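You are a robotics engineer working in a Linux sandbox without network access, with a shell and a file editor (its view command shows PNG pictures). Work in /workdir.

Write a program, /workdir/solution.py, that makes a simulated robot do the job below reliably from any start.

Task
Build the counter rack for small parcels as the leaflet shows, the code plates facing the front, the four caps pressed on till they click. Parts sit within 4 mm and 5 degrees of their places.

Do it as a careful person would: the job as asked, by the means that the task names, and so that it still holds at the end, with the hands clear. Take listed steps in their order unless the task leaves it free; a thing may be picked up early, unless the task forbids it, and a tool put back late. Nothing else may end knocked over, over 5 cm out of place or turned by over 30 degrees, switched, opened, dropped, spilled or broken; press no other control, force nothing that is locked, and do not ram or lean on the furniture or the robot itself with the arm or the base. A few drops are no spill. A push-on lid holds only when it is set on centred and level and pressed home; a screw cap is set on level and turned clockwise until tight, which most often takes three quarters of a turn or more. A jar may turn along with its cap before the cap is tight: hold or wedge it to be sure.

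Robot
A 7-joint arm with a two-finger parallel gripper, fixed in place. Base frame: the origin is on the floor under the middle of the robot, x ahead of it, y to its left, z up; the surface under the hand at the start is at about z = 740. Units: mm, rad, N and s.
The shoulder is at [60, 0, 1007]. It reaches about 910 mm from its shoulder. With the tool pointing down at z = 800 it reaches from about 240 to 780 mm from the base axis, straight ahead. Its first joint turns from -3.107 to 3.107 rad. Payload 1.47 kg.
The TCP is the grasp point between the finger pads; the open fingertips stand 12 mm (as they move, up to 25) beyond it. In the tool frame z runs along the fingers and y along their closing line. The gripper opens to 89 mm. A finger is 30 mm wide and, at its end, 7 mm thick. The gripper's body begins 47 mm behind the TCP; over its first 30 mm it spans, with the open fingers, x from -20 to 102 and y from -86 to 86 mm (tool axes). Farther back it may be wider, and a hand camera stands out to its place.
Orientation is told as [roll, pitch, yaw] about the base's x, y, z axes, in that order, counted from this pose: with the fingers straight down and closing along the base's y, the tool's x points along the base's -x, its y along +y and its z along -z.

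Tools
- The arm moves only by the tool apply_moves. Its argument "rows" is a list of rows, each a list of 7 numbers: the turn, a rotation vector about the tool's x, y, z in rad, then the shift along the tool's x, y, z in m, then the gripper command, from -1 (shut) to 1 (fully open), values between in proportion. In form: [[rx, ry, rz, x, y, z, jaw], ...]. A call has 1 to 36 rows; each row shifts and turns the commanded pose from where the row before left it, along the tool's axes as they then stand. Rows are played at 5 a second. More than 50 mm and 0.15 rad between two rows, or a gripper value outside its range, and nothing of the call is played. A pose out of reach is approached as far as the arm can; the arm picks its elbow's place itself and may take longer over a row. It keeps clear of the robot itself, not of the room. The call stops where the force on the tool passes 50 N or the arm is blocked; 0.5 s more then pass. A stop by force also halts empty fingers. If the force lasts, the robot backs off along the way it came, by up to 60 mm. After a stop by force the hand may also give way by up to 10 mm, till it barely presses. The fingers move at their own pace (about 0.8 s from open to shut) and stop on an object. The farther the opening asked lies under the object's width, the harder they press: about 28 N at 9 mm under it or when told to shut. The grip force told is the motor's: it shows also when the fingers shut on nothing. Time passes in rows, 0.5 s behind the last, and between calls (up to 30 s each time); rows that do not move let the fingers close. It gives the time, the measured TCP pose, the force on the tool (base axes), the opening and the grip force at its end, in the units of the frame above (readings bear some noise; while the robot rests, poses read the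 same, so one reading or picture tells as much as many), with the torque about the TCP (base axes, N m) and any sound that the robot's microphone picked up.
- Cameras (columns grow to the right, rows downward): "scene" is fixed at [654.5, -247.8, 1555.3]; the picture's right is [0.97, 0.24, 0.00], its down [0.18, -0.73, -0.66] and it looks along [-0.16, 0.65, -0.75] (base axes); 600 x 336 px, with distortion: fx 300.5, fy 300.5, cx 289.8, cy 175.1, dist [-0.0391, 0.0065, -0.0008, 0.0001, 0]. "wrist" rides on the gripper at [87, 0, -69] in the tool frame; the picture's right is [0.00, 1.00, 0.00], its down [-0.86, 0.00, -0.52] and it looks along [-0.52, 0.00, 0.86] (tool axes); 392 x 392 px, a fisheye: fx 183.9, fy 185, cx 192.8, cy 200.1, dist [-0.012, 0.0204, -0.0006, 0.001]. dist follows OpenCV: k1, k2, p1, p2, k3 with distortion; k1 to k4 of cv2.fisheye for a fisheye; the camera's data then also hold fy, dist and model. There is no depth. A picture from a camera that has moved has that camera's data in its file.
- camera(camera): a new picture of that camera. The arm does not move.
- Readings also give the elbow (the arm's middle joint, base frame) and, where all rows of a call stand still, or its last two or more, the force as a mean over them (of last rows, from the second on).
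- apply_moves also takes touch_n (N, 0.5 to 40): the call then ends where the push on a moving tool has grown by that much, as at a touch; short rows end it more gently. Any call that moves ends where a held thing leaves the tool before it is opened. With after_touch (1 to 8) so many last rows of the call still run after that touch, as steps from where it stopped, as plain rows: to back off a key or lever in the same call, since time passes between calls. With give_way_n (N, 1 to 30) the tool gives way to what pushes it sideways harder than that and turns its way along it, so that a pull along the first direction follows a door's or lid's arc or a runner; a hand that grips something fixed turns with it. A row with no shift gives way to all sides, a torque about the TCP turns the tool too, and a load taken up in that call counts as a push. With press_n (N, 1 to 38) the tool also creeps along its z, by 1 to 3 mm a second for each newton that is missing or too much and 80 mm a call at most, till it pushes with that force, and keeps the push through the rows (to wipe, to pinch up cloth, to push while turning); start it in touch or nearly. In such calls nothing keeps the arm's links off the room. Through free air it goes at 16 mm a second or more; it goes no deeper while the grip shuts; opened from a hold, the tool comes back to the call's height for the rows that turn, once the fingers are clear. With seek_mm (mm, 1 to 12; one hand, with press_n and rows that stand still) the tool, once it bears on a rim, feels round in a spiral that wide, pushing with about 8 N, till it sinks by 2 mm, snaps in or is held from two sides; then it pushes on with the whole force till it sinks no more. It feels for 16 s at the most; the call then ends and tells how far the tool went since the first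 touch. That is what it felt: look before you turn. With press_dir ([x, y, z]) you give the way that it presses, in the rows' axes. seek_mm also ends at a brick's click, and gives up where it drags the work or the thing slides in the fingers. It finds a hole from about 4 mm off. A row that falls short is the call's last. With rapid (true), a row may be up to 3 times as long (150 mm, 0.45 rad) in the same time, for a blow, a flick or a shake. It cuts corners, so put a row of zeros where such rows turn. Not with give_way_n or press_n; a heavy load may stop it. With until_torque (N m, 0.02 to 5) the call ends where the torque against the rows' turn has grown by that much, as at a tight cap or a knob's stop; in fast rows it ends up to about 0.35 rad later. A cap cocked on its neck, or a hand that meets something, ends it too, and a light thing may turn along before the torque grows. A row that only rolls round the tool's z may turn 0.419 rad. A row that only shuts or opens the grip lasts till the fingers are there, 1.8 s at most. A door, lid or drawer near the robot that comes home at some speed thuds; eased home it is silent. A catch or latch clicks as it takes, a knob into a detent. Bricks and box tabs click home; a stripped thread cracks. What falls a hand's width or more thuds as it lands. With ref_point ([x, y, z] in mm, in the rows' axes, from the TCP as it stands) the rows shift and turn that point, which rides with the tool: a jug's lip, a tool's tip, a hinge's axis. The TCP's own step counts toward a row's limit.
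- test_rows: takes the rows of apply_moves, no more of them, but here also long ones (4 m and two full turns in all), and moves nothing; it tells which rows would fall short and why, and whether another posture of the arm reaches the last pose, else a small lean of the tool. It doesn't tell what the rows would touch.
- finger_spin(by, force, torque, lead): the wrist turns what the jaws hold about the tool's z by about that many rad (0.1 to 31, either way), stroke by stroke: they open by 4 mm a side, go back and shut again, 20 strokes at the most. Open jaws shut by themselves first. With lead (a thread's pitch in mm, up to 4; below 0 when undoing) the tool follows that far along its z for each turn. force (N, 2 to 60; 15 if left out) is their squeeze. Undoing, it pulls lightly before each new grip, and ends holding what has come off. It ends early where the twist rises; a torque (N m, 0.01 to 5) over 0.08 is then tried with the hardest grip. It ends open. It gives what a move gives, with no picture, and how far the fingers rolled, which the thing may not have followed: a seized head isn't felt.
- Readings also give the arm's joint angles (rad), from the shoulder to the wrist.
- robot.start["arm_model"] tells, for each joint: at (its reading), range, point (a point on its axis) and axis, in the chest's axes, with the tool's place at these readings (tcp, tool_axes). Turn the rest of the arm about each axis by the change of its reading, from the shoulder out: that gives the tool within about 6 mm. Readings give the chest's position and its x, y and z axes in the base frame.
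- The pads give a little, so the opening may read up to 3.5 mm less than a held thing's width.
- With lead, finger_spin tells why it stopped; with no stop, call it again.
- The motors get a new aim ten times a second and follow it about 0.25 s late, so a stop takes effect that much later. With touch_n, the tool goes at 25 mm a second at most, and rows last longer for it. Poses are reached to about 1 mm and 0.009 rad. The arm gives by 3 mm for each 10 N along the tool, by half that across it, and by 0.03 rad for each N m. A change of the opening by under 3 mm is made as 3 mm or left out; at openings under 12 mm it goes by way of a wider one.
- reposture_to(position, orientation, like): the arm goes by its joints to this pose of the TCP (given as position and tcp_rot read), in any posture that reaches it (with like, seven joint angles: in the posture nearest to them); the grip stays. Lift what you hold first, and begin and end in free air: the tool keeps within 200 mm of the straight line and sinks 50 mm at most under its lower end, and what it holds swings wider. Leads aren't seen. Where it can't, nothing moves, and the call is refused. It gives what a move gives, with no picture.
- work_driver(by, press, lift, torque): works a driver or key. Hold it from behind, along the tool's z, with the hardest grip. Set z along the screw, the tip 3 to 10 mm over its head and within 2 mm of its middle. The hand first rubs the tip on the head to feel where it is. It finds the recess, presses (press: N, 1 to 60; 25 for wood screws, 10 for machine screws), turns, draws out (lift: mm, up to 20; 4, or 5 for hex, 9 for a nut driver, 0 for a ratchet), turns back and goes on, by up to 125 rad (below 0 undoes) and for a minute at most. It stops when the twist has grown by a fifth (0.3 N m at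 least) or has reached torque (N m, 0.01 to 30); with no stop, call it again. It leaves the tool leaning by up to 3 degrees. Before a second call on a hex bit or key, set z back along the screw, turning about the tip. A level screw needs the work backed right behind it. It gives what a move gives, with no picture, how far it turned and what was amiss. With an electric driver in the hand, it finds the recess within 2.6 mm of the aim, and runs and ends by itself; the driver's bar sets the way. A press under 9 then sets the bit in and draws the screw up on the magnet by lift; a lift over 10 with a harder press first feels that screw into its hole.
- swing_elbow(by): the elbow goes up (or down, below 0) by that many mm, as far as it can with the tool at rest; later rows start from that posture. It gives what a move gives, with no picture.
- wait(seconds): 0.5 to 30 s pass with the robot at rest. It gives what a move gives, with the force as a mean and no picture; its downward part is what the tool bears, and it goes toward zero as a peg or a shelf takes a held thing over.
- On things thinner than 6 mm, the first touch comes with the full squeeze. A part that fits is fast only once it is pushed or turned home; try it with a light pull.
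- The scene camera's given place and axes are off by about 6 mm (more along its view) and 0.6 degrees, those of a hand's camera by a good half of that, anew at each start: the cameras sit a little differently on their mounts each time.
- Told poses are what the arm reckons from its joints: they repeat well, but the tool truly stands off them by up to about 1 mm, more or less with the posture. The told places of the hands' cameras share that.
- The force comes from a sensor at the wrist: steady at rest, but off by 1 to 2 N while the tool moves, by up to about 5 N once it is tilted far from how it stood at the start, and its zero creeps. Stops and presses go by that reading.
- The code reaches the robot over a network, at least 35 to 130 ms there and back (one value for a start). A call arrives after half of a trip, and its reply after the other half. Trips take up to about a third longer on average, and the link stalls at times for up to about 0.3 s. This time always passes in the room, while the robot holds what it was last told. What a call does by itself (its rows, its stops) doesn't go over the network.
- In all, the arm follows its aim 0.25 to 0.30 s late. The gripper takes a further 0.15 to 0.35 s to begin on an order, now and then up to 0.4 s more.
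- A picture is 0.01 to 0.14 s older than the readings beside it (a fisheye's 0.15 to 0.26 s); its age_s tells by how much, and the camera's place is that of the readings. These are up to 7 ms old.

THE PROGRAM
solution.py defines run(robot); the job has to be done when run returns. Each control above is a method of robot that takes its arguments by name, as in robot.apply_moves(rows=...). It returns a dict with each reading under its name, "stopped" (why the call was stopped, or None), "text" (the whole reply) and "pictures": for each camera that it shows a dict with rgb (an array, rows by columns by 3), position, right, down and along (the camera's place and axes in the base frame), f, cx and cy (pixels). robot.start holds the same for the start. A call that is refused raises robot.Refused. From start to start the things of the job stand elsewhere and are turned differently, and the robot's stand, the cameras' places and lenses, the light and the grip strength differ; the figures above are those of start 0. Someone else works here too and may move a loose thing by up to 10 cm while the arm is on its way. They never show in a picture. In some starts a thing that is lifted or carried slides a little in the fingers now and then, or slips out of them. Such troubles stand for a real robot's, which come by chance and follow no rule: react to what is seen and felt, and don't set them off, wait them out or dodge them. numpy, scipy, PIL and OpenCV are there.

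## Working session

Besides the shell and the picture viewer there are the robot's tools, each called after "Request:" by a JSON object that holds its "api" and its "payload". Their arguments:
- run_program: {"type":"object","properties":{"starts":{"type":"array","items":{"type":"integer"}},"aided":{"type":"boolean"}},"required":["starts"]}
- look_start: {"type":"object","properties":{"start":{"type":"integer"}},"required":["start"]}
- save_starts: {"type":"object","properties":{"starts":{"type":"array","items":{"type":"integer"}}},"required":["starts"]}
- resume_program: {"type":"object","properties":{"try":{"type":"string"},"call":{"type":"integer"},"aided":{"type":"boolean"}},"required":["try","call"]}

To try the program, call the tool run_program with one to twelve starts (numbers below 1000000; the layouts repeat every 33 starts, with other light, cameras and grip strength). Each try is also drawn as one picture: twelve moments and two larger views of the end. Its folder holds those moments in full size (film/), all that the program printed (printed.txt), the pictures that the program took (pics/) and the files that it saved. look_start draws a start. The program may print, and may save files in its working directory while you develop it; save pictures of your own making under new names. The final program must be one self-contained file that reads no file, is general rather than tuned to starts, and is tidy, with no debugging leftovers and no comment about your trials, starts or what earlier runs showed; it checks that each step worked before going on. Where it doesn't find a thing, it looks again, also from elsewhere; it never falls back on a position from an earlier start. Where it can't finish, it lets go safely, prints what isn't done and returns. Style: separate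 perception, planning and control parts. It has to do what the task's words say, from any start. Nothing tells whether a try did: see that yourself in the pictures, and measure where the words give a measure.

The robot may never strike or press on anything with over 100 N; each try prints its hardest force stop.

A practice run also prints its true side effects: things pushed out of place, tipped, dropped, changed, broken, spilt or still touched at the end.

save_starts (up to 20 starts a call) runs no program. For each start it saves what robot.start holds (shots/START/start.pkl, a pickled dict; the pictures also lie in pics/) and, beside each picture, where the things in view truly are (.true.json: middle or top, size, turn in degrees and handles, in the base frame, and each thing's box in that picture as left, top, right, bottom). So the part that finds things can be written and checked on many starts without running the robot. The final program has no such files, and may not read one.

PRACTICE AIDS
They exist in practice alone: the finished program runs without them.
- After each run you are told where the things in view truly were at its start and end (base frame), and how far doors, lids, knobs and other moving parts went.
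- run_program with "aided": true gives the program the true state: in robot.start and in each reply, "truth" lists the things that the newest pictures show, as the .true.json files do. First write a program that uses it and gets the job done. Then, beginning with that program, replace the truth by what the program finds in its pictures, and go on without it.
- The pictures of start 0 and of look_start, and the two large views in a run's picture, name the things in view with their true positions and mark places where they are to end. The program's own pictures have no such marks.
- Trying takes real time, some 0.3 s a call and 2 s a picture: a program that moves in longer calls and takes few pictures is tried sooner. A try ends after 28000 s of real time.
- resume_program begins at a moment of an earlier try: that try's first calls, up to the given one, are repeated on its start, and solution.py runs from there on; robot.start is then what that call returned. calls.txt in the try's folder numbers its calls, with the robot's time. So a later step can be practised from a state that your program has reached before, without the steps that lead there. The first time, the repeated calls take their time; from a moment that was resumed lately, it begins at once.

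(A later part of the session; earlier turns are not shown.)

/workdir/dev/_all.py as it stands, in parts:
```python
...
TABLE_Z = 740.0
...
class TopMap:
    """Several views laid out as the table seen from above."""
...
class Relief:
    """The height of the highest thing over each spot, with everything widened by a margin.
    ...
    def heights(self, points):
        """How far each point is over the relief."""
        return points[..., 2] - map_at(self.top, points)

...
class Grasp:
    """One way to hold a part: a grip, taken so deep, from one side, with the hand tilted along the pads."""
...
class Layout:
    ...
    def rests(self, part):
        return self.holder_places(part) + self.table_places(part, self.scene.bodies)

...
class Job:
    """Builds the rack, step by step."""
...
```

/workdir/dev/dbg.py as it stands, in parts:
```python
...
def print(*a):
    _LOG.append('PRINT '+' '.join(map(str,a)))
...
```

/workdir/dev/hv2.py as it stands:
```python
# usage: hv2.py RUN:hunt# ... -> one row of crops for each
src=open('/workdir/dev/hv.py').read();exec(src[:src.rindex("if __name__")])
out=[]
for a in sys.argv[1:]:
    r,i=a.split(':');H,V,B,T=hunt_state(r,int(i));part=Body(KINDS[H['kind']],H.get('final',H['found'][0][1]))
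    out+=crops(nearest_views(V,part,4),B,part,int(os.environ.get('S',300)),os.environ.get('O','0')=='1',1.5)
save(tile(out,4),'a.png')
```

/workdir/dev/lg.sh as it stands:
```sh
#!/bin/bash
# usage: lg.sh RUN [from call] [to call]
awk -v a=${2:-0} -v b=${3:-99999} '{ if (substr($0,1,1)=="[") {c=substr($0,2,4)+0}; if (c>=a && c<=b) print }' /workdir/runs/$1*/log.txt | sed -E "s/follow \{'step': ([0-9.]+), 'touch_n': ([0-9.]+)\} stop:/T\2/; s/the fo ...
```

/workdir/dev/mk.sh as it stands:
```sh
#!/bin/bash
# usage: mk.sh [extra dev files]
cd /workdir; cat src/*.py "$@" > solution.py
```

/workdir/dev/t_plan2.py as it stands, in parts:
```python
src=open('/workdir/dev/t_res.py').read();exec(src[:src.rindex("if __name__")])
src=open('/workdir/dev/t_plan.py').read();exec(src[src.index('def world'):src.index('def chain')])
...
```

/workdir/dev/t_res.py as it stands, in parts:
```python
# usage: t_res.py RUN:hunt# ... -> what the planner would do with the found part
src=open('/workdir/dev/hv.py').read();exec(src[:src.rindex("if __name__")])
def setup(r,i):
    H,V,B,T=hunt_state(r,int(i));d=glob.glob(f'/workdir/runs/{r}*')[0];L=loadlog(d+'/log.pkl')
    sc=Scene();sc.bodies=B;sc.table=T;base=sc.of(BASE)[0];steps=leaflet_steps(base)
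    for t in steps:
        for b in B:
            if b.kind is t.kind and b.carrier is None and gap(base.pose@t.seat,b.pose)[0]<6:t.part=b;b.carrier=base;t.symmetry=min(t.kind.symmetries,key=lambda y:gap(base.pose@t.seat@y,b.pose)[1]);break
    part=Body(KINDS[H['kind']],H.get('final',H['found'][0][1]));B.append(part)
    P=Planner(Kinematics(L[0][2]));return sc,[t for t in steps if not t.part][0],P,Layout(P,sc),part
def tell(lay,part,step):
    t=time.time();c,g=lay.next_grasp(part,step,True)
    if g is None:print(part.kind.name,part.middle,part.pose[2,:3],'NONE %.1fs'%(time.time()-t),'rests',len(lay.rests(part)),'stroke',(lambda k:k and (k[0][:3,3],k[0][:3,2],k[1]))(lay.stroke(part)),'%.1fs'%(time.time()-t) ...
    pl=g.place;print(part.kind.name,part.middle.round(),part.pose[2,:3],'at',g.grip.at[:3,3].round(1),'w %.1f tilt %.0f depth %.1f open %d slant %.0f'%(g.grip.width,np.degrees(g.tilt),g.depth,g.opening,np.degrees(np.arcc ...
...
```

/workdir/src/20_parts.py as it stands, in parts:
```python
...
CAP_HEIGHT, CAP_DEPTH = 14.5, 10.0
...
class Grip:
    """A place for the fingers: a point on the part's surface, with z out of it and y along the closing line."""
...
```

```bash
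cd /workdir; python - <<'E'
import sys
sys.path.insert(0,'/workdir/dev'); from ed import sub
sub('60','''                grip = Grip(point - Z * top.heights(point), across, 0, (0,))
                tools += [(abs(tilt) + abs(station) / 40, Grasp(grip, 0, flip, tilt).tool)''','''                grip = Grip(point - Z * top.heights(point), across, 0, (TOUCH,))
                tools += [(abs(tilt) + abs(station) / 40, Grasp(grip, TOUCH, flip, tilt).tool)''')
sub('20','''CAP_TOP = [Grip(Z * CAP_HEIGHT, across, 0, (0.01,)) for across in (X, Y)]''','''CAP_TOP = [Grip(Z * CAP_HEIGHT, across, 0, (TOUCH,)) for across in (X, Y)]''')
sub('20','''MAX_OPENING = 89.0
''','''MAX_OPENING = 89.0
TOUCH = 0.01
''')
E
dev/mk.sh dev/dbg.py; python dev/t_res.py 029_start5:1 029_start11:7 031_start24:3 031_start21:3 031_start21:59 031_start23:80
```

```text
divider [612. 311. 754.] [-0.97  0.03  0.25] at [-1.6 28.  23. ] w 46.0 tilt 50 depth 1.9 open 52 slant 50 -> tray [-0.  1. -0.] cost 27.6 3.7s
divider [525.44 410.91 765.4 ] [-0.94 -0.   -0.33] NONE 2.0s rests 17 stroke (array([510.12, 398.06, 799.02]), array([ 0.,  0., -1.]), array([61.29, 51.41,  0.  ])) 2.2s
divider [489.41 384.82 765.14] [-0.96 -0.01  0.28] NONE 3.2s rests 20 stroke (array([489.41, 384.82, 797.6 ]), array([ 0.,  0., -1.]), array([-44.42, -40.34,   0.  ])) 3.3s
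divider [427.25 419.87 765.95] [ 0.94 -0.    0.35] NONE 2.6s rests 20 stroke (array([427.25, 419.87, 798.95]), array([ 0.,  0., -1.]), array([56.5 , 56.63,  0.  ])) 2.7s
divider [536.99 345.69 758.16] [-0.98  0.17  0.12] NONE 3.3s rests 26 stroke None 3.7s
rear beam [506. 249. 769.] [-0.    0.01  1.  ] at [25.  0. 26.] w 11.8 tilt -20 depth 8.5 open 34 slant 20 -> GOAL [ 0. -0.  1.] cost 5.6 0.1s
```

```bash
cd /workdir; cat dev/res.py; cat dev/dbg.py; cat dev/ev.sh; ls runs | tail -12; dev/ev.sh 031_start21 90 135 | head -40
```

```text
# usage: res.py RUN CALL [extra files] -> solution.py that resumes from the saved state
import sys,glob,pickle,base64,zlib,subprocess
d=glob.glob(f'/workdir/runs/{sys.argv[1]}*')[0];S=pickle.load(open(d+'/states.pkl','rb'))
if len(sys.argv)<3: print({k:sum(i is not None for i,_ in v['steps']) for k,v in S.items()});sys.exit()
open('/workdir/dev/_res.py','w').write(f"\nimport base64 as _b,zlib as _z\n_G['resume']=_pickle.loads(_z.decompress(_b.b64decode({base64.b64encode(zlib.compress(pickle.dumps(S[int(sys.argv[2])])))!r})))\n")
subprocess.run(['/workdir/dev/mk.sh','dev/dbg.py','dev/_res.py']+sys.argv[3:])


# ---- development hooks ----
import pickle as _pickle, traceback as _tb, time as _time
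_pr=print
def print(*a):
    _LOG.append('PRINT '+' '.join(map(str,a)))
np.set_printoptions(precision=1,suppress=True,linewidth=200)
_LOG=[];_FITS=[];_G={}
def _p(*a):
    _LOG.append(f"[{len(_G['rec'].log)-1:3d} {_G['job'].arm.reading.get('clock',0):5.0f}] "+' '.join(str(x) for x in a))
class _Rec:
    def __init__(s,robot):
        s._r=robot;s.start=dict(robot.start);s.Refused=robot.Refused
        if 'wrist' not in s.start.get('pictures',{}):s.start['pictures']=robot.camera(camera='wrist')['pictures']
        s.log=[('start',{},s.start)]
    def __getattr__(s,name):
        f=getattr(s._r,name)
        def call(**kw):
            r=f(**kw);s.log.append((name,kw,r));return r
        return call
def _tw(t): return '('+' '.join(f'{v:.1f}' for v in t[:3])+' | '+' '.join(f'{v:.1f}' for v in np.degrees(t[3:]))+')'
_fit=fit
def fit(views,scene,freedoms,*a,**k):
    r=_fit(views,scene,freedoms,*a,**k)
    if _G.get('verbose'):
        _FITS.append(([(v.index,round(v.opening)) for v in views],[(b.kind.name,b.pose,b.held) for b in list(dict.fromkeys([b for f in freedoms for b in f.bodies]+list(scene)))],sum(len(f.bodies) for f in freedoms),views[0].mount.copy()))
        _p(f'  fit#{len(_FITS)-1}',*[f"{f.bodies[0].kind.name}{'*'*f.bodies[0].held} {s:.2f} {_tw(f.twist)};" for f,s in zip(freedoms,r)])
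    return r
_vi=View.__init__
def _vinit(s,picture,opening,mount):
    _vi(s,picture,opening,mount);s.index=len(_G['rec'].log)-1;s.opening=opening
View.__init__=_vinit
_follow=Arm.follow
def _fol(s,tools,**k):
    r=_follow(s,tools,**k)
    if _G.get('verbose') and (r or 'touch_n' in k):
        _p('  follow',k,'stop:',str(r)[11:17]+str(r)[19:40] if r else None,'left',_tw(twist_between(tools[-1],s.tool)) if len(tools) else '','F',s.force,'w',s.opening,s.reading.get('heard',''))
    return r
Arm.follow=_fol
def _wrap(cls,name,after):
    f=getattr(cls,name)
    def g(s,*a,**k):
        r=f(s,*a,**k);after(s,r,*a,**k);return r
    setattr(cls,name,g)
def _aft_survey(s,r):
    _G['verbose']=True
    if s.overviews==1:_p('mount',_tw(s.arm.mount),'offset',s.arm.offset)
    _p('SURVEY',*[f"{b.kind.name[:7]} {b.middle[0]:.0f},{b.middle[1]:.0f},{b.middle[2]:.0f} {np.degrees(yaw_of(b.pose)):.0f}/{np.degrees(lean_of(b.pose)):.0f};" for b in s.scene.bodies if b.carrier is None or 'plate' in b.kind.name])
_wrap(Job,'survey',_aft_survey)
def _pl(p): return 'step' if p in _G['job'].steps else (p.holder.kind.name if p.holder else 'table')+str(np.round(p.target[:3,3]))+' up'+str(np.round(p.target[2,:3],1))
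def _aft_approach(s,r,part,goal):
    g=s.grasp;t=part.pose@g.tool
    _p('GRASP',part.kind.name,'at',g.grip.at[:3,3],'out',g.grip.at[:3,2],'w',g.grip.width,'tilt',round(np.degrees(g.tilt)),'slant',round(np.degrees(np.arccos(-t[2,2]))),'depth',round(g.depth,1),'open',g.opening,'->',_pl(g.place))
_wrap(Job,'approach',_aft_approach)
_wrap(Job,'take',lambda s,r,*a,**k:_p('TOOK',s.held.kind.name,'w',s.arm.opening,'F',s.arm.force,'q',np.array(s.arm.reading['joint angles'])[[2,6]]))
_wrap(Job,'lower',lambda s,r,step,goal:_p('LOWER',step.kind.name,r,'height %.1f'%(s.arm.tool[2,3]-goal[2,3]),'q',np.array(s.arm.reading['joint angles'])[[2,6]],s.arm.heard.strip()))
_STATES={};_HUNTS=[]
def _state(s):
    B=s.scene.bodies;ix=lambda b:None if b is None else B.index(b)
    return dict(bodies=[(b.kind.name,b.pose,ix(b.carrier)) for b in B],leads=[b.leads.copy() for b in B],steps=[(ix(t.part),t.symmetry) for t in s.steps],mount=s.arm.mount.copy(),offsets=s.arm.offsets[-9:],table=np.packbits(s.scene.table),shape=s.scene.table.shape,last={k.name:v.pose for k,v in s.scene.last_seen.items()},strays=[ix(b) for b in s.strays if b in B],surveyed=s.surveyed)
def _aft_adv(s,r,step):
    if step.part:_p('SEATED',step.kind.name,_tw(twist_between(s.base.pose@step.seat,step.part.pose@inverse(step.symmetry))))
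    _STATES[len(_G['rec'].log)-1]=_state(s)
_wrap(Job,'advance',_aft_adv)
_wrap(Job,'back_off',lambda s,r:s.parts_found and not s.held and _STATES.__setitem__(len(_G['rec'].log)-1,_state(s)))
_wrap(Job,'set_aside',lambda s,r,part,*a:_p('SET ASIDE',part.kind.name,part.middle))
_wrap(Job,'press',lambda s,r,*a:_p('PRESSED',s.arm.heard))
_wrap(Arm,'raise_elbow',lambda s,r:_p('ELBOW',np.array(s.reading['joint angles'])[2]))
_wrap(Arm,'take_posture',lambda s,r,j:(_p('POSTURE',np.array(s.reading['joint angles']),s.reading['stopped']),_G.setdefault('troubles',[]).append('posture')))
def _hb(e): return f"{e[0]:.2f} {e[1].middle.round()} up{e[1].pose[:3,2]}"
def _aft_parts(h,r,around,radius,likely):
    _HUNTS.append(dict(views=[(v.index,round(v.opening)) for v in h.views],kind=h.kind.name,bodies=[(b.kind.name,b.pose,b.held) for b in h.bodies],mount=h.views[0].mount.copy(),table=np.packbits(_G['job'].scene.table),around=around,radius=radius,likely=likely,found=[(m,b.pose) for m,b in r]))
    _p(f'  hunt#{len(_HUNTS)-1}',h.kind.name,'r',round(radius),'; '.join(_hb(e) for e in r[:3]))
_wrap(Hunt,'parts',_aft_parts)
_wrap(Hunt,'right_way_round',lambda h,r,p,last:(_HUNTS[-1].update(final=r[1].pose,last=last.pose),_p('  EXAMINED',_hb(r))))
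_wf=weigh_flips
def weigh_flips(views,scene,part):
    b,l=part.pose,part.leads.copy();_wf(views,scene,part)
    if l[1:].min()<3:_p('  flips',part.kind.name,np.round(l[1:],2).tolist(),'->',np.round(part.leads[1:],2).tolist(),'FLIPPED'*bool(gap(b,part.pose)[1]>1))
_rh=refine_held
def refine_held(view,scene,part,grasp):
    v=_G.get('verbose');_G['verbose']=False;b=grasp.hold
    r=_rh(view,scene,part,grasp);_G['verbose']=v
    _FITS.append(([(view.index,round(view.opening))],[(b.kind.name,b.pose,b.held) for b in list(dict.fromkeys([part]+list(scene)))],1,view.mount.copy()))
    _p(f'  fit#{len(_FITS)-1} held',part.kind.name,'SLID' if abs(r)>3 else 'slid','%.1f'%r,'tell %.2f'%telling_share(view,scene,part,unit(-view.tool[2,:3]*[1,0,1])),_tw(twist_between(b@grasp.pads,part.pose@grasp.pads)))
    if abs(r)>3:_G.setdefault('troubles',[]).append(f'slid {part.kind.name} {r:.0f}')
    return r
_sv=Job.survey
def _surv(s):
    _G['verbose']=False
    try:_sv(s)
    finally:_G['verbose']=True
Job.survey=_surv
_ti=Trouble.__init__
def _tinit(s,*a):
    _ti(s,*a);_p('TROUBLE',*a);_G.setdefault('troubles',[]).append(str(a[0])[4:44])
Trouble.__init__=_tinit
_ji=Job.__init__
def _jinit(s,robot):
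    _G['job']=s;_ji(s,robot)
    if _G.get('resume'):
        S=_G['resume'];K={k.name:k for k in globals().copy().values() if isinstance(k,Kind)}
        B=s.scene.bodies=[Body(K[n],p) for n,p,_ in S['bodies']]
        for b,(_,_,c) in zip(B,S['bodies']):b.carrier=None if c is None else B[c]
        for b,l in zip(B,S.get('leads',[])):b.leads=l
        s.steps=leaflet_steps(s.base);s.scene.last_seen={K[k]:Body(K[k],v if v.ndim==2 else pose(v)) for k,v in S['last'].items()};s.strays=[B[i] for i in S['strays']]
        for t,(i,y) in zip(s.steps,S['steps']):t.part,t.symmetry=(None if i is None else B[i]),y
        s.arm.mount[:]=S['mount'];s.arm.offsets=list(S['offsets']);s.arm.aim=s.arm.tool
        s.scene.table=np.unpackbits(S['table'])[:np.prod(S['shape'])].reshape(S['shape'])
        s.parts_found=s.plates_read=True;s.surveyed=S['surveyed'];_G['verbose']=True
Job.__init__=_jinit
_run=run
def run(robot):
    _G['rec']=rec=_Rec(robot);t=_time.process_time()
    try: _run(rec)
    except Exception as e:
        _LOG.append(_tb.format_exc());_pr('EXC',repr(e)[:200])
    j=_G['job']
    _pr('seated',sum(bool(s.part) for s in j.steps),'calls',len(rec.log),'cpu',round(_time.process_time()-t),'troubles',[f'{k[:34]}*{v}' for k,v in collections.Counter(_G.get('troubles',[])).items()][:12])
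    open('log.txt','w').write('\n'.join(_LOG)+'\n')
    _pickle.dump(rec.log,open('log.pkl','wb'));_pickle.dump(_FITS,open('fits.pkl','wb'));_pickle.dump(_STATES,open('states.pkl','wb'));_pickle.dump(_HUNTS,open('hunts.pkl','wb'))
#!/bin/bash
# events of a run, repeated lines folded
grep -E "TROUBLE|EXAMINED|FORCED|POSTURE|GRASP.*(table|tray|stand)|SEATED|hunt#.* r (220|2000)" /workdir/runs/$1/log.txt | sed -E 's/ +/ /g; s/\[ /[/g; s/\. / /g; s/\.\]/]/g; s/(SEATED [a-z ]+).*/\1/; s/(hunt#[^;]*);.*/\1/; s/POSTURE.*/POSTURE/; s/^\[([0-9]+) [0-9]+\]/\1/' | awk -v a=${2:-0} -v b=${3:-99999} '$1>=a&&$1<=b' | grep -vE "${X:-zzzz}" | cut -c1-${W:-150}
029_start11
029_start17
029_start18
029_start20
029_start5
030_start11
030_start17
030_start5
031_start21
031_start23
031_start24
031_start26
94 FORCED DROP divider [437.9 410.8 864.3]
96 TROUBLE the divider slipped out of the fingers
107 hunt#2 divider r 220 1.25 [427 420 767] up[-0.7 0.7 0.3]
115 EXAMINED 1.40 [427 420 766] up[-0.7 0.7 0.3]
115 TROUBLE the divider cannot be gripped where it is
126 TROUBLE the divider cannot be gripped where it is
```

```bash
cd /workdir; python dev/res.py 031_start21 | cut -c1-600; cat > dev/stop.py <<'E'

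# ---- stop early (practice only) ----
_STOP=globals().get('_STOP',dict(steps=1,turns=5))
Job.TURNS_PER_STEP=_STOP['turns']
_adv=Job.advance
def _adv2(s,step):
    _G.setdefault('n0',len(s.open_steps))
    _adv(s,step)
    if _G['n0']-len(s.open_steps)>=_STOP['steps']:raise KeyError('done')
Job.advance=_adv2
E
python dev/res.py 031_start21 116 dev/stop.py 2>&1 | tail -1
```

```text
{38: 1, 49: 1, 85: 2, 97: 2, 116: 2, 127: 2, 144: 2, 164: 2, 176: 2, 196: 2, 215: 2, 227: 2, 247: 2, 276: 2, 311: 3, 323: 3, 361: 3, 394: 4, 408: 4, 427: 4, 455: 4, 486: 4, 505: 4, 534: 4, 581: 4, 609: 4, 653: 4, 692: 4, 721: 4, 765: 5, 782: 6, 794: 6, 830: 7, 848: 8, 865: 9, 876: 9, 911: 9, 912: 9, 951: 9, 962: 9, 997: 10, 1009: 10, 1044: 11, 1061: 12, 1073: 12, 1092: 12, 1104: 12, 1115: 12, 1126: 12, 1137: 12, 1148: 12, 1159: 12, 1170: 12, 1181: 12, 1192: 12, 1203: 12, 1214: 12, 1225: 12, 1236: 12, 1247: 12, 1248: 12}
```

Request:
{"api": "resume_program", "payload": {"try": "031_start21", "call": 116}}

```text
start 21: the program ran to its end; ended at 670 s after 145 calls; force stops 0; side effects: none; picture: runs/032_start21/film.png
truly, at the start (base frame, mm): rack base middle [416.0, 433.0, 762.0], turned -45.0 degrees; rack post middle [272.0, 644.0, 833.0], turned -45.0 degrees; rack post middle [309.0, 607.0, 833.0], turned -45.0 degrees; rack post middle [233.0, 605.0, 833.0], turned -45.0 degrees; rack post middle [269.0, 568.0, 833.0], turned -45.0 degrees; front beam middle [244.0, 283.0, 753.0], turned 141.0 degrees; rear beam middle [318.0, 322.0, 753.0], turned 132.0 degrees; shelf panel middle [107.0, 525.0, 764.0], turned 45.0 degrees; wire back middle [119.0, 737.0, 766.0], turned 66.0 degrees; shelf divider middle [557.0, 277.0, 768.0], turned -45.0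 degrees; shelf divider middle [585.0, 249.0, 768.0], turned -45.0 degrees; shelf divider middle [614.0, 221.0, 768.0], turned -45.0 degrees; shelf divider middle [642.0, 192.0, 768.0], turned -45.0 degrees; shelf divider middle [670.0, 164.0, 768.0], turned -45.0 degrees; code plate middle [496.0, 176.0, 763.0], turned -45.0 degrees; code plate middle [569.0, 103.0, 763.0], turned -45.0 degrees
truly, at the end (base frame, mm): rack base middle [416.0, 433.0, 762.0], turned -45.0 degrees; rack post middle [272.0, 644.0, 833.0], turned -45.0 degrees; rack post middle [309.0, 607.0, 833.0], turned -45.0 degrees; rack post middle [233.0, 605.0, 833.0], turned -45.0 degrees; rack post middle [269.0, 568.0, 833.0], turned -45.0 degrees; front beam middle [244.0, 283.0, 753.0], turned 141.0 degrees; rear beam middle [318.0, 322.0, 753.0], turned 132.0 degrees; shelf panel middle [107.0, 525.0, 764.0], turned 45.0 degrees; wire back middle [119.0, 737.0, 766.0], turned 66.0 degrees; shelf divider middle [377.0, 473.0, 779.0], turned -45.0 degrees; shelf divider middle [-29.0, 610.0, 741.0], turned -30.0 degrees; shelf divider middle [614.0, 221.0, 768.0], turned -45.0 degrees; shelf divider middle [642.0, 192.0, 768.0], turned -45.0 degrees; shelf divider middle [670.0, 164.0, 768.0], turned -45.0 degrees; code plate middle [364.0, 380.0, 774.0], turned -45.0 degrees; code plate middle [569.0, 103.0, 763.0], turned -45.0 degrees
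seated 2 calls 145 cpu 144 troubles ['divider was hemmed in*1', 'divider did not come between the f*3']
```

```bash
cd /workdir; W=200 dev/lg.sh 032_start21 0 200 | grep -v "fit#" | head -60
```

```text
[ 11 293] mount (0.6 1.7 0.1 | 0.1 0 -0.1) offset [-0.7 -0. -0.1]
[ 11 293] SURVEY base 415,433,762 -45/0; leaflet 477,669,872 -41/0; tray 585,193,747 -45/0; stand 270,606,754 135/0; green c 363,381,775 -45/0; purple 569,102,763 -45/0; shelf p 107,525,765 45/0; fron
[ 14 316] T2 row 7:he force on the tool left (0.4 0.7 -0.5 | 0.1 0 -0.1) F [ 0.1 -0.5 0.5] w 0 
[ 15 321] follow {'step': 4, 'press_n': 3, 'press_dir': [0, 0019999986666669333, 0.9999980000006667], 'touch_n': 12} stop: None left (-0.9 -0.1 0.7 | 0 -0.1 0) F [ 0. -0.2 1. ] w 0 
[ 16 323] TROUBLE the divider was hemmed in
PRINT Looking again: the divider was hemmed in.
[ 27 338] hunt#0 divider r 220 1.27 [465. 448. 764.] up[-0.7 0.7 0.2]; 1.27 [465. 448. 765.] up[-0.7 0.7 0.2]; 1.26 [465. 448. 765.] up[-0.7 0.7 0.2]
[ 35 371] hunt#1 divider r 75 1.42 [465. 448. 764.] up[-0.7 0.7 0.2]; 1.42 [465. 448. 764.] up[-0.7 0.7 0.3]; 1.41 [465. 448. 764.] up[-0.7 0.7 0.2]
[ 35 371] flips divider [2.11] -> [2.79] 
[ 35 371] EXAMINED 1.42 [465. 448. 764.] up[-0.7 0.7 0.3]
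[ 35 371] SURVEY base 416,433,762 -45/0; leaflet 477,668,873 -41/0; tray 585,193,747 -45/0; stand 270,606,754 135/0; green c 363,381,775 -45/0; purple 569,102,763 -45/0; shelf p 107,525,765 45/0; fron
[ 37 390] flips divider [2.79] -> [2.96] 
[ 37 390] GRASP divider at [ 1.6 28. 23. ] out [ 1. -0. -0.] w 46 tilt 10 slant 17 depth 1.9 open 68 -> table[654. 314. 742.] up[-1. 0. 0.]
[ 39 393] T5 None left (0.1 0.1 0.1 | 0 0.1 0.2) F [ 0.3 -0.3 -0.4] w 68.0 
[ 40 395] T3 row 6:he force on the tool left (0.5 -0.5 -5.6 | 0 0.1 0.2) F [-0.1 0. 0.2] w 68.0 
[ 44 402] TROUBLE the divider did not come between the fingers
PRINT Looking again: the divider did not come between the fingers.
[ 55 417] hunt#2 divider r 220 1.21 [464. 450. 764.] up[-0.8 0.6 0.2]; 1.21 [464. 449. 765.] up[-0.8 0.6 0.2]; 1.21 [464. 451. 764.] up[-0.8 0.6 0.2]
[ 63 450] hunt#3 divider r 75 1.42 [464. 450. 765.] up[-0.8 0.6 0.3]; 1.42 [464. 450. 765.] up[-0.8 0.6 0.3]; 1.41 [464. 450. 765.] up[-0.8 0.6 0.3]
[ 63 450] flips divider [2.15] -> [2.76] 
[ 63 450] EXAMINED 1.41 [464. 450. 765.] up[-0.8 0.6 0.3]
[ 63 450] SURVEY base 415,433,762 -45/0; leaflet 477,668,873 -41/0; tray 585,194,747 -45/0; stand 270,607,754 135/0; green c 363,381,775 -45/0; purple 568,103,763 -45/0; shelf p 107,525,765 45/0; fron
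[ 64 464] ELBOW 0.372
[ 66 468] flips divider [2.76] -> [2.88] 
[ 66 468] GRASP divider at [ 1.6 14. 23. ] out [ 1. -0. -0.] w 46 tilt -30 slant 33 depth 1.9 open 68 -> tray[601. 266. 795.] up[ 0. 1. -0.]
[ 68 471] T5 None left (0.1 -0.1 -0.4 | 0.1 0 0) F [0.4 0.2 0. ] w 68.0 
[ 69 472] T3 row 6:he force on the tool left (-0.9 0.3 -5.6 | 0.2 0 -0.1) F [-0.1 0. 0.3] w 68.0 
[ 73 480] TROUBLE the divider did not come between the fingers
PRINT Looking again: the divider did not come between the fingers.
[ 84 499] hunt#4 divider r 220 1.29 [464. 451. 765.] up[-0.8 0.6 0.2]; 1.29 [464. 451. 765.] up[-0.8 0.6 0.3]; 1.29 [463. 450. 766.] up[-0.8 0.6 0.3]
[ 92 532] hunt#5 divider r 75 1.45 [463. 451. 765.] up[-0.7 0.6 0.3]; 1.45 [463. 450. 765.] up[-0.7 0.6 0.3]; 1.45 [463. 450. 765.] up[-0.7 0.6 0.3]
[ 92 532] flips divider [2.19] -> [2.72] 
[ 92 532] EXAMINED 1.45 [463. 450. 765.] up[-0.7 0.6 0.3]
[ 92 532] SURVEY base 415,433,762 -45/0; leaflet 477,669,873 -41/0; tray 585,193,747 -45/0; stand 270,606,754 135/0; green c 363,381,775 -45/0; purple 569,103,763 -45/0; shelf p 107,525,765 45/0; fron
[ 93 547] ELBOW 0.426
[ 95 551] flips divider [2.72] -> [2.84] 
[ 95 551] GRASP divider at [ 1.6 14. 23. ] out [ 1. -0. -0.] w 46 tilt -30 slant 34 depth 1.9 open 55 -> tray[601. 266. 795.] up[-0. 1. -0.]
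[ 97 554] T5 None left (-0.2 0 0.3 | -0.2 0.2 0.1) F [0.5 0.1 0. ] w 54.7 
[ 98 555] T3 row 3:he force on the tool left (-0.1 0.5 -4.4 | -0.2 0.2 0.1) F [ 0.1 -0.3 0.9] w 54.7 
[102 563] TROUBLE the divider did not come between the fingers
PRINT Looking again: the divider did not come between the fingers.
[114 583] hunt#6 divider r 220 1.33 [459. 455. 767.] up[-0.8 0.4 0.3]; 1.32 [459. 455. 766.] up[-0.8 0.4 0.3]; 1.31 [459. 455. 767.] up[-0.8 0.5 0.3]
[122 616] hunt#7 divider r 75 1.45 [459. 455. 767.] up[-0.8 0.4 0.4]; 1.44 [459. 455. 767.] up[-0.8 0.4 0.4]; 1.44 [459. 455. 767.] up[-0.8 0.4 0.4]
[122 616] flips divider [2.07] -> [2.73] 
[122 616] EXAMINED 1.44 [459. 455. 767.] up[-0.8 0.4 0.4]
[122 616] SURVEY base 415,433,762 -45/0; leaflet 476,668,873 -41/0; tray 585,193,747 -45/0; stand 269,606,754 135/0; green c 363,381,774 -45/0; purple 569,102,763 -45/0; shelf p 107,525,765 45/0; fron
[124 636] flips divider [2.73] -> [2.85] 
[124 636] GRASP divider at [ 1.6 42. 23. ] out [ 1. -0. -0.] w 46 tilt 20 slant 29 depth 1.9 open 68 -> table[-10. 598. 742.] up[-1. 0. 0.]
[126 639] T5 None left (0.4 0.5 -0.2 | 0.1 0.1 0.1) F [ 0.5 -0.3 -0.7] w 68.0 
[127 642] T3 None left (0.5 0.2 -0.4 | -0.2 -0.3 0.1) F [ 0.5 -0.1 -0.3] w 68.0 
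[130 647] T10 None left (0.2 0.3 0.4 | 0 -0.1 0) F [ 0.5 -0.2 -0.7] w 46.1 
[131 647] TOOK divider w 46.1 F [ 0.5 -0.2 -0.7] q [ 0.8 -0.3]
[135 657] T4 None left (0.6 0.2 0.4 | 0.1 0.1 0) F [-0.1 -0.4 -0.2] w 46.1 
[137 658] T4 None left (-0.5 0.1 0.1 | 0.1 0.1 -0.1) F [-0.2 -0.5 -0.2] w 46.1 
[138 659] T3 row 3:he force on the tool left (3.5 -0.3 -9.0 | 0.1 0.1 0) F [ 0. -0.2 0.2] w 46.1 
[138 659] LOWER divider True height 2.7 q [0.5 1.3] 
PRINT Not fitted: divider, divider, post, post, post, post, rear beam, front beam, shelf panel, purple code plate, divider, divider, wire back, cap, cap, cap, cap.
```

View /workdir/runs/032_start21/film.png

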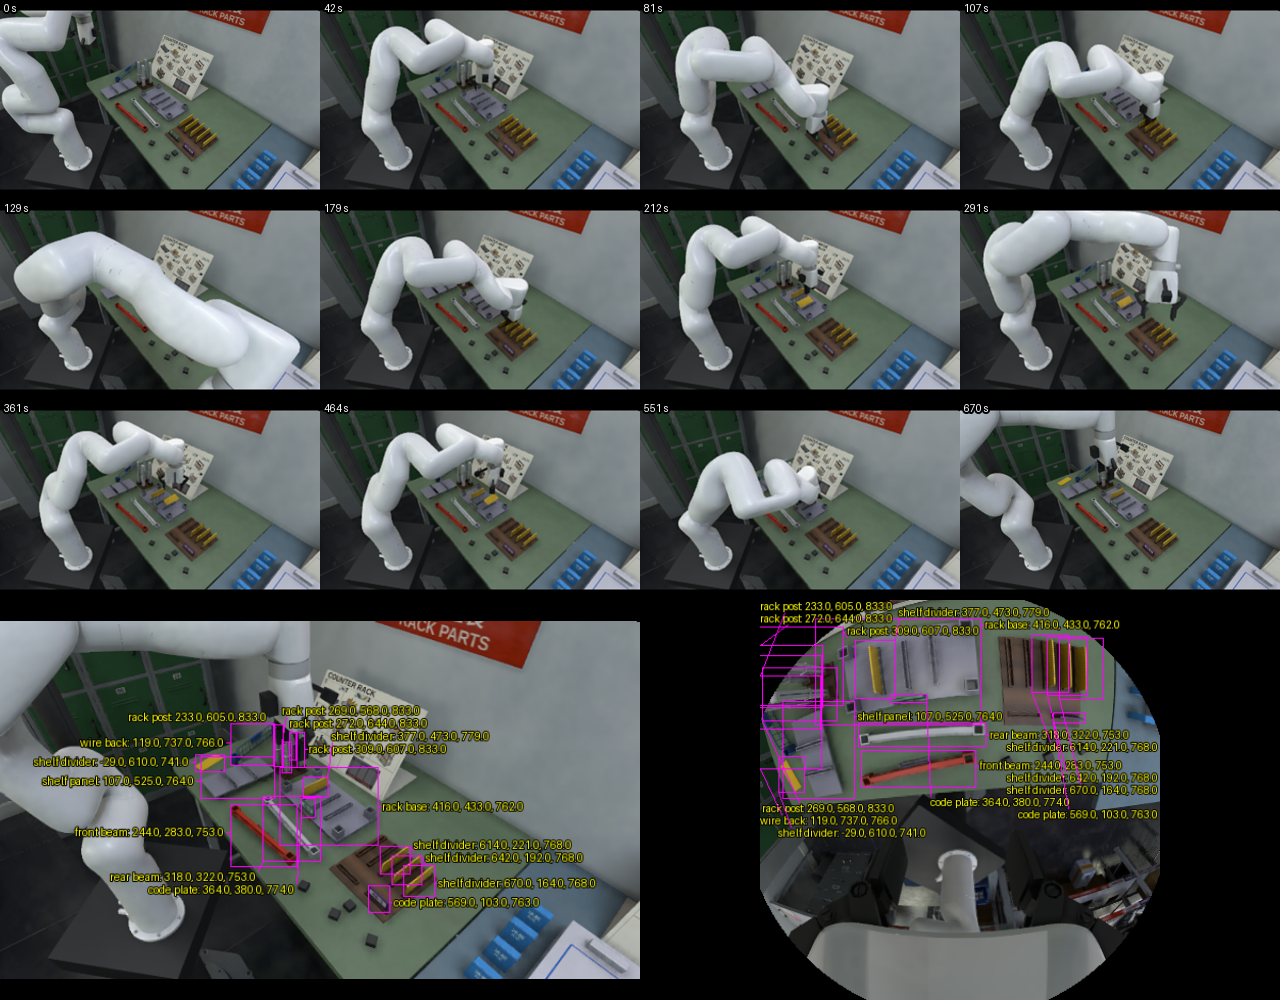

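```bash
cd /workdir; S=300 O=1 python dev/hv2.py 031_start21:59 031_start23:80; X="hunt#|POSTURE" dev/ev.sh 031_start23 | tail -30
```

```text
777 EXAMINED 0.32 [788 285 807] up[0.8 -0.6 -0 ]
777 TROUBLE a post was not found
796 EXAMINED 0.24 [648 597 961] up[-0.3 0.9 0.3]
814 EXAMINED 0.47 [512 416 836] up[-0 0 1]
823 EXAMINED 0.27 [798 290 808] up[0.8 -0.6 -0 ]
823 TROUBLE a post was not found
845 EXAMINED 0.37 [750 345 810] up[-0.3 0.9 -0 ]
854 EXAMINED 0.32 [747 344 791] up[-0.4 0.9 -0.2]
871 EXAMINED 0.63 [512 416 828] up[-0 0 1]
890 SEATED post 
907 SEATED post 
924 SEATED post 
933 FORCED DROP rear beam [522.5 246.7 1004.6]
935 TROUBLE the rear beam slipped out of the fingers
955 EXAMINED 1.23 [506 249 769] up[-0 0 1]
957 TROUBLE the rear beam cannot be gripped where it is
968 TROUBLE the rear beam cannot be gripped where it is
979 TROUBLE the rear beam cannot be gripped where it is
990 TROUBLE the rear beam cannot be gripped where it is
1001 TROUBLE the rear beam cannot be gripped where it is
1012 TROUBLE the rear beam cannot be gripped where it is
1023 TROUBLE the rear beam cannot be gripped where it is
1034 TROUBLE the rear beam cannot be gripped where it is
1045 TROUBLE the rear beam cannot be gripped where it is
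1056 TROUBLE the rear beam cannot be gripped where it is
1067 TROUBLE the rear beam cannot be gripped where it is
1078 TROUBLE the rear beam cannot be gripped where it is
1089 TROUBLE the rear beam cannot be gripped where it is
1100 TROUBLE the rear beam cannot be gripped where it is
1111 TROUBLE the rear beam cannot be gripped where it is
```

View /workdir/dev/a.png

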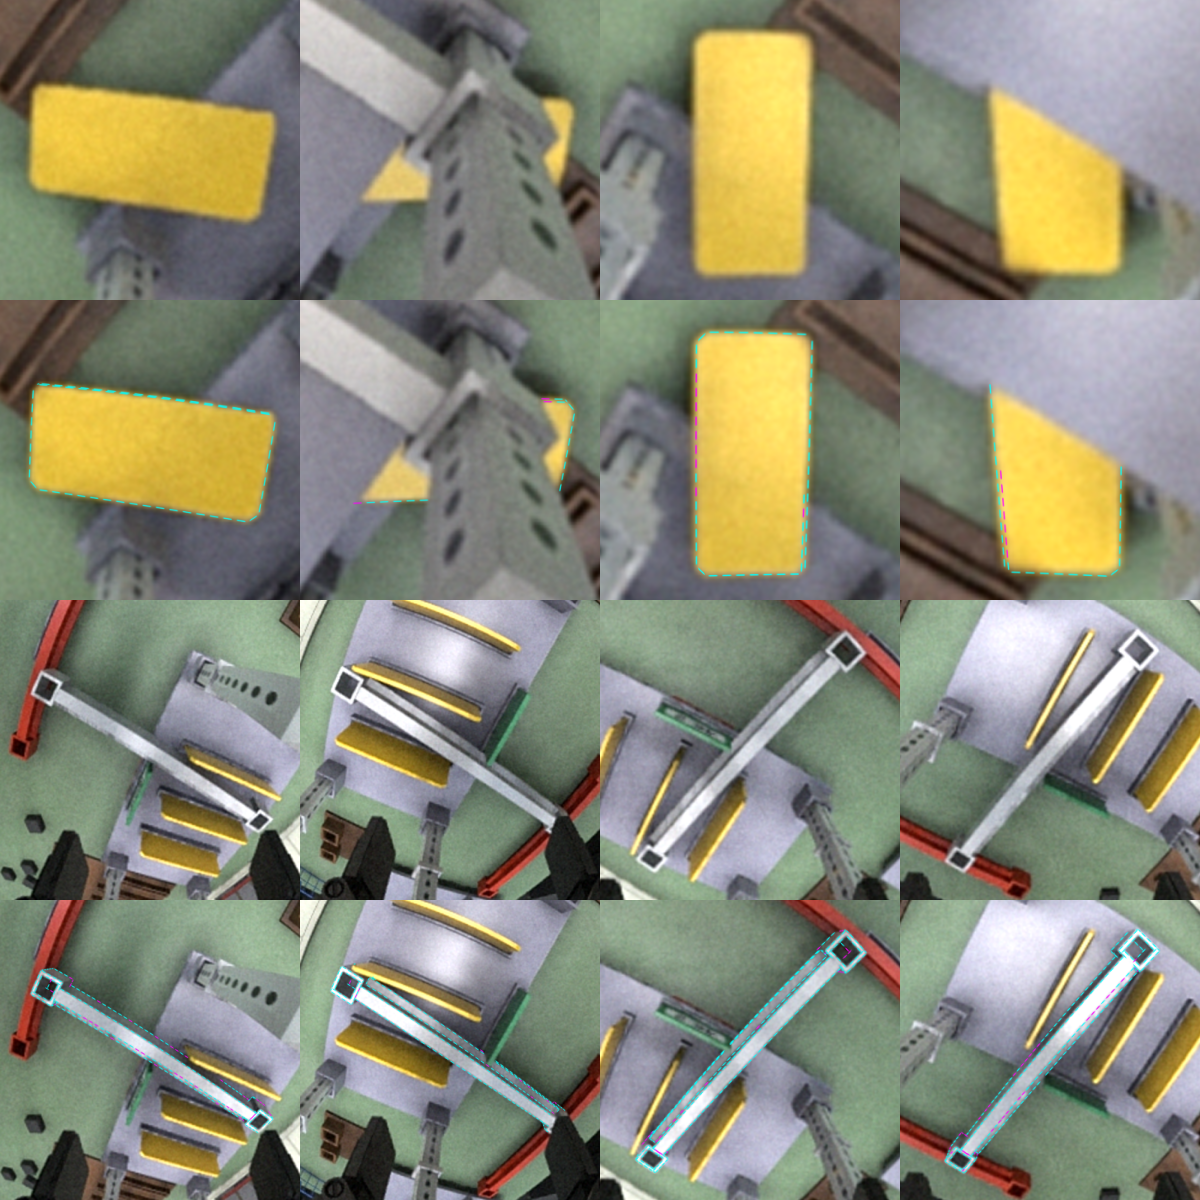

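```bash
cd /workdir; W=220 dev/lg.sh 031_start23 954 970 | head -20
```

```text
[955 2805] hunt#80 rear beam r 158 1.23 [506. 249. 769.] up[-0. 0. 1.]; 1.23 [506. 249. 769.] up[-0. 0. 1.]; 1.23 [506. 249. 769.] up[-0. 0. 1.]
[955 2805] flips rear beam [0.21, 0, 0.21] -> [1.82, 1.75, 0] 
[955 2805] EXAMINED 1.23 [506. 249. 769.] up[-0. 0. 1.]
[955 2805] SURVEY base 582,267,761 -43/0; leaflet 733,411,873 -53/0; tray 729,52,748 -45/0; stand 413,466,754 135/0; green c 531,214,774 -43/0; purple 712,-39,763 -45/0; shelf p 250,384,763 45/0; front b 356,195,753 -46/
[957 2826] fit#63 rear beam 0.84 (-0.3 0.2 0 | 0 0 0);
[957 2826] flips rear beam [1.82, 1.75, 0] -> [2.25, 2.33, 0.13] FLIPPED
[957 2826] TROUBLE the rear beam cannot be gripped where it is
PRINT Looking again: the rear beam cannot be gripped where it is.
[968 2846] SURVEY base 581,268,761 -43/0; leaflet 732,412,873 -53/0; tray 729,52,748 -45/0; stand 413,465,754 135/0; green c 531,214,774 -43/0; purple 712,-38,763 -45/0; shelf p 250,384,763 45/0; front b 356,195,753 -46/
[968 2846] TROUBLE the rear beam cannot be gripped where it is
PRINT Looking again: the rear beam cannot be gripped where it is.
```

```bash
cd /workdir; cat > dev/t_c.py <<'E'
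src=open('/workdir/dev/t_res.py').read();exec(src[:src.rindex("if __name__")])
sc,step,P,lay,part=setup('031_start23','80')
p0=part.pose
for f in part.kind.flips:
    part.pose=p0@f
    print(len(lay.rests(part)),collections.Counter(tuple(np.round(r.seat[2,:3])) for r in lay.rests(part)));tell(lay,part,step)
img=np.dstack([sc.table*60]*3).astype(np.uint8);step_=int(TopMap.CELL/Relief.CELL)
img[Relief(sc.bodies,0).top[::step_,::step_]>TABLE_Z]=200
cv2.imwrite('dev/a.png',cv2.resize(img[::-1],None,fx=2,fy=2))
E
python dev/t_c.py; ls runs/031_start23
```

```text
42 Counter({(np.float64(0.0), np.float64(0.0), np.float64(1.0)): 14, (np.float64(0.0), np.float64(1.0), np.float64(0.0)): 14, (np.float64(0.0), np.float64(-1.0), np.float64(0.0)): 14})
rear beam [506. 249. 769.] [-0.    0.01  1.  ] at [25.  0. 26.] w 11.8 tilt -20 depth 8.5 open 34 slant 20 -> GOAL [ 0. -0.  1.] cost 5.6 0.1s
42 Counter({(np.float64(0.0), np.float64(0.0), np.float64(1.0)): 14, (np.float64(0.0), np.float64(1.0), np.float64(0.0)): 14, (np.float64(0.0), np.float64(-1.0), np.float64(0.0)): 14})
rear beam [505.53 249.54 769.18] [-0.   -0.01 -1.  ] NONE 4.2s rests 42 stroke (array([505.53, 249.54, 807.22]), array([ 0.,  0., -1.]), array([18.6 ,  7.35,  0.  ])) 4.5s
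42 Counter({(np.float64(0.0), np.float64(0.0), np.float64(1.0)): 14, (np.float64(0.0), np.float64(1.0), np.float64(0.0)): 14, (np.float64(0.0), np.float64(-1.0), np.float64(0.0)): 14})
rear beam [506. 250. 769.] [ 0.   -0.01  1.  ] at [-25.   0.  26.] w 11.8 tilt -20 depth 8.5 open 34 slant 20 -> GOAL [ 0. -0.  1.] cost 5.1 0.1s
42 Counter({(np.float64(0.0), np.float64(0.0), np.float64(1.0)): 14, (np.float64(0.0), np.float64(1.0), np.float64(0.0)): 14, (np.float64(0.0), np.float64(-1.0), np.float64(0.0)): 14})
rear beam [506.18 248.66 769.19] [ 0.    0.01 -1.  ] NONE 3.8s rests 42 stroke None 4.1s
calls.txt
film
film.png
fits.pkl
hunts.pkl
log.pkl
log.txt
pics
printed.txt
solution.py
states.pkl
```

View /workdir/dev/a.png

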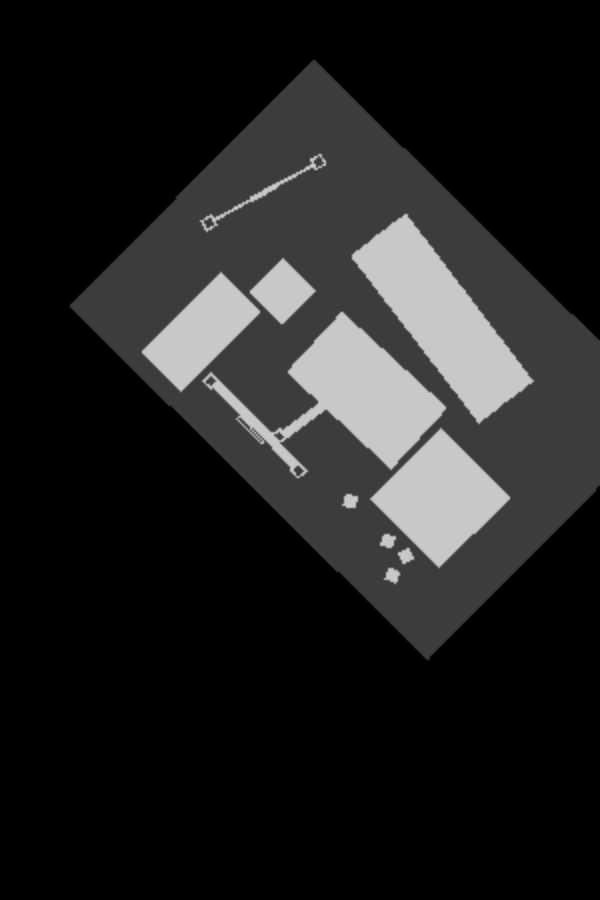

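```bash
cd /workdir; cat src/42_hunt.py; cat dev/hv2.py
```

```text
# ======================================================================================
# Perception: the search for a part that may lie anyhow
# ======================================================================================

FACES_UP = [turn(vector * QUARTER) for vector in (0 * X, 2 * X, *SIDES)]


def levelled(rotation):
    """The nearest rotation with one face straight up."""
    axis = np.abs(rotation[2]).argmax()
    up = rotation[:, axis] * np.sign(rotation[2, axis])
    return turn(unit(np.cross(up, Z)) * np.arccos(min(up[2], 1))) @ rotation


def likeness(seen, meant):
    """How well a tone passes for another under other light; strong colours vary the most."""
    miss = seen - meant
    brighter = miss.mean(-1)
    square = miss.var(-1) + (0.15 * (np.abs(brighter) - 0.45).clip(0)) ** 2
    return (1 + square / (0.02 + 0.25 * meant.std(-1)) ** 2) ** -1.5


class Trace:
    """Where a view shows a part's colour that the known bodies do not account for (+1), or another colour (-1)."""

    def __init__(self, view, kind, bodies, table):
        self.view, self.eye = view, view.camera[:3, 3]
        size = view.image.shape[1::-1]
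        self.pixels = np.stack(np.meshgrid(*(np.arange(0.5, length, 2) for length in size)), -1)
        rays = view.rays(self.pixels)
        depth, colour, owner = (a.reshape(*rays.shape[:2], *a.shape[1:])
                                for a in view.render([*bodies, view.hand], self.eye + rays.reshape(-1, 3)))
        beyond = (owner < 0) & (map_at(table, self.eye + rays * depth[..., None]) == 0)
        blind = cv2.dilate((beyond | (owner == len(bodies)) | ~view.shows(self.pixels)).astype(np.uint8), np.ones((7, 7)))

        seen, meant = tone(cv2.GaussianBlur(view.image, (0, 0), 0.7)), tone(colour)
        excess, cast = view.sample(self.pixels, seen) - meant, np.zeros((len(bodies) + 2, 3), np.float32)
        for index in np.unique(owner):
            pixels = (owner == index) & (blind == 0)
            cast[index] = np.median(excess[pixels], axis=0) if pixels.sum() > 600 else cast[-1]
        behind = cv2.resize(meant + cast[owner], size, interpolation=cv2.INTER_NEAREST)
        other = np.max([likeness(seen, np.roll(behind, step, (0, 1))) for step in itertools.product((-2, 0, 2), repeat=2)], 0)
        own, *trim = (likeness(seen, tone(0.85 * np.array(c)) + cast[-1]) for c in dict.fromkeys(c for _, c in kind.shape.blocks))
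        other = other.clip(0.1)
        own = np.max([own, *np.minimum(trim, other)], 0) if trim else own

        trust = np.array([0.4 if body.kind is LEAFLET else 1.0 for body in bodies] + [0, 1])[owner] * (1 - blind)
        trace = (own - other) / (own + other)
        self.layers = np.dstack([np.minimum(trace, trace * cv2.resize(trust, size)) * cv2.resize(1 - blind, size),
                                 cv2.resize(depth, size)]).astype(np.float32)

    def at(self, points):
        """The trace at points in space; nought where they are hidden."""
        trace, depth = np.moveaxis(self.view.sample(self.view.project(points), self.layers), -1, 0)
        return trace * (np.linalg.norm(points - self.eye, axis=-1) < depth + 5)

    def weight(self, points):
        return self.view.shows(self.view.project(points)) / ((points - self.eye) ** 2).sum(-1)

    def spots(self, random, around, radius):
        """Points near a place, along the lines of sight of the stronger traces."""
        trace, depth = self.view.sample(self.pixels, self.layers).reshape(-1, 2).T
        rays, reach = self.view.rays(self.pixels.reshape(-1, 2)[trace > 0.15]), depth[trace > 0.15, None] - np.geomspace(2, 220, 30)
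        spots = (self.eye + rays[:, None] * reach[..., None]).reshape(-1, 3)
        return random.permutation(spots[np.linalg.norm((spots - around)[:, :2], axis=1) < radius])[:10000]


class Hunt:
    """Finds how a part lies: first by the traces that it covers in several views, then by its edges."""

    SEEDS, CLIMBERS, STEPS, ROUNDS, FINALISTS = 4000, 60, 50, 16, 6

    def __init__(self, views, kind, bodies, table):
        self.views, self.kind, self.shape, self.bodies = views, kind, kind.shape, bodies
        self.relief = Relief(bodies, 4)
        self.traces = [Trace(view, kind, bodies, table) for view in views]
        self.levers = 1.5 * np.sqrt((self.shape.core ** 2).mean(0) @ (1 - np.eye(3)))
        self.random = np.random.default_rng(0)

    def blend(self, values, points):
        """The mean of one value for each view, the views that are near the points counting most."""
        weights = np.array([trace.weight(points) for trace in self.traces])
        return (np.array(values) * weights).sum(0) / (weights.sum(0) + 2e-6)

    def scores(self, middles, rotations):
        """How much trace the part covers in each pose, less a toll for sinking into the table or floating."""
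        points = middles[..., None, :] + self.shape.core @ np.swapaxes(rotations, -1, -2)
        faces, covered = unit(1 / (self.shape.high - self.shape.low)), []
        for trace in self.traces:
            sight = unit(middles - trace.eye)[..., None, :] @ rotations
            covered.append(trace.at(points).mean(-1) * (np.abs(sight[..., 0, :]) @ faces + 0.5) / 1.5)
        sunk = (TABLE_Z - points[..., 2].min(-1)).clip(0)
        afloat = (self.relief.heights(points).min(-1) - 6).clip(0)
        return self.blend(covered, middles) - 0.03 * sunk - 0.004 * afloat

    def seeds(self, spots):
        """Poses of all sorts that each cover a strong trace."""
        random, count = self.random, self.SEEDS
        odds = self.blend([trace.at(spots) for trace in self.traces], spots).clip(0.01) ** 2
        leans = random.normal(size=(count, 3)) * random.choice([0, 0.3], (count, 1))
        rotations = turn(np.outer(random.uniform(-np.pi, np.pi, count), Z)) @ turn(leans) @ random.choice(FACES_UP, count)
        inner = rotations @ random.choice(self.shape.core, count)[..., None]
        return random.choice(spots, count, p=odds / odds.sum()) - inner[..., 0], rotations

    def distinct(self, middles, rotations, apart, count):
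        """The best of the poses, such that no two take up nearly the same room."""
        stretch = (rotations * (self.shape.high - self.shape.low) / 2) @ rotations.swapaxes(1, 2)
        marks, order, kept = np.c_[middles, stretch.reshape(-1, 9)], np.argsort(-self.scores(middles, rotations)), []
        while len(order) and len(kept) < count:
            kept.append(order[0])
            order = order[np.linalg.norm(marks[order] - marks[order[0]], axis=1) > apart]
        return middles[kept], rotations[kept]

    def climb(self, middles, rotations):
        """Betters each pose by random steps that grow ever smaller."""
        rows = np.arange(len(middles))
        for spread in np.geomspace(10, 0.6, self.ROUNDS):
            steps = self.random.normal(size=(len(rows), self.STEPS, 6)) * spread
            steps *= self.random.random(steps.shape) < 0.45
            steps[:, 0] = 0
            moved = middles[:, None] + (rotations[:, None] @ steps[..., :3, None])[..., 0]
            turned = rotations[:, None] @ turn((steps[..., 3:] / self.levers).reshape(-1, 3)).reshape(len(rows), -1, 3, 3)
            best = self.scores(moved, turned).argmax(1)
            middles, rotations = moved[rows, best], turned[rows, best]
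        return middles, rotations

    def judge(self, at, spread):
        """The merit of a pose and the part in it, once it is fitted to the edges."""
        part = Body(self.kind, at)
        views = nearest_views(self.views, part, 4)
        freedom = Freedom([part], np.r_[1, 1, 1, 1 / self.levers] * spread, pose(self.shape.middle))
        sweep(views, self.bodies, freedom)
        share = fit(views, self.bodies, [freedom], windows=(4.0, 2.5, 1.5))[0]
        return share + self.scores(part.middle, part.pose[:3, :3]), part

    def parts(self, around, radius, likely):
        """The (merit, part) found within a radius of a point or in some likely poses, the best first."""
        starts = [(apply(at, self.shape.middle), at[:3, :3]) for at in likely]
        starts = [start for start in starts if np.linalg.norm((start[0] - around)[:2]) < radius and self.scores(*start) > -0.1]
        spots = np.concatenate([trace.spots(self.random, around, radius) for trace in self.traces])
        if len(spots):
            climbed = self.climb(*self.distinct(*self.seeds(spots), self.shape.size / 6, self.CLIMBERS))
            for middle, rotation in zip(*self.distinct(*climbed, self.shape.size / 10, self.FINALISTS)):
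                starts += [(middle, rotation), (middle, levelled(rotation))]
        return sorted((self.judge(pose(*start) @ pose(-self.shape.middle), 2.0) for start in starts),
                      key=lambda entry: -entry[0])

    def right_way_round(self, found, last):
        """The merit and the part, flipped as suits the pictures and, unless it fell far, the pose that it last had."""
        flips = self.kind.flips
        part = max((self.judge(found.pose @ flip, 0.8) for flip in flips), key=lambda entry: entry[0])[1]
        upright = np.array([(part.pose @ flip)[:3, 2] @ last.pose[:3, 2] for flip in flips])
        part.leads = (upright[0] - upright) * (0.1 + np.exp(-abs(last.middle[2] - part.middle[2]) / 40))
        weigh_flips(nearest_views(self.views, part, 4), self.bodies, part)
        merit, fitted = self.judge(part.pose, 0.8)
        part.pose = fitted.pose
        return merit, part

# usage: hv2.py RUN:hunt# ... -> one row of crops for each
src=open('/workdir/dev/hv.py').read();exec(src[:src.rindex("if __name__")])
out=[]
for a in sys.argv[1:]:
    r,i=a.split(':');H,V,B,T=hunt_state(r,int(i));part=Body(KINDS[H['kind']],H.get('final',H['found'][0][1]))
    out+=crops(nearest_views(V,part,4),B,part,int(os.environ.get('S',300)),os.environ.get('O','0')=='1',1.5)
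save(tile(out,4),'a.png')
```

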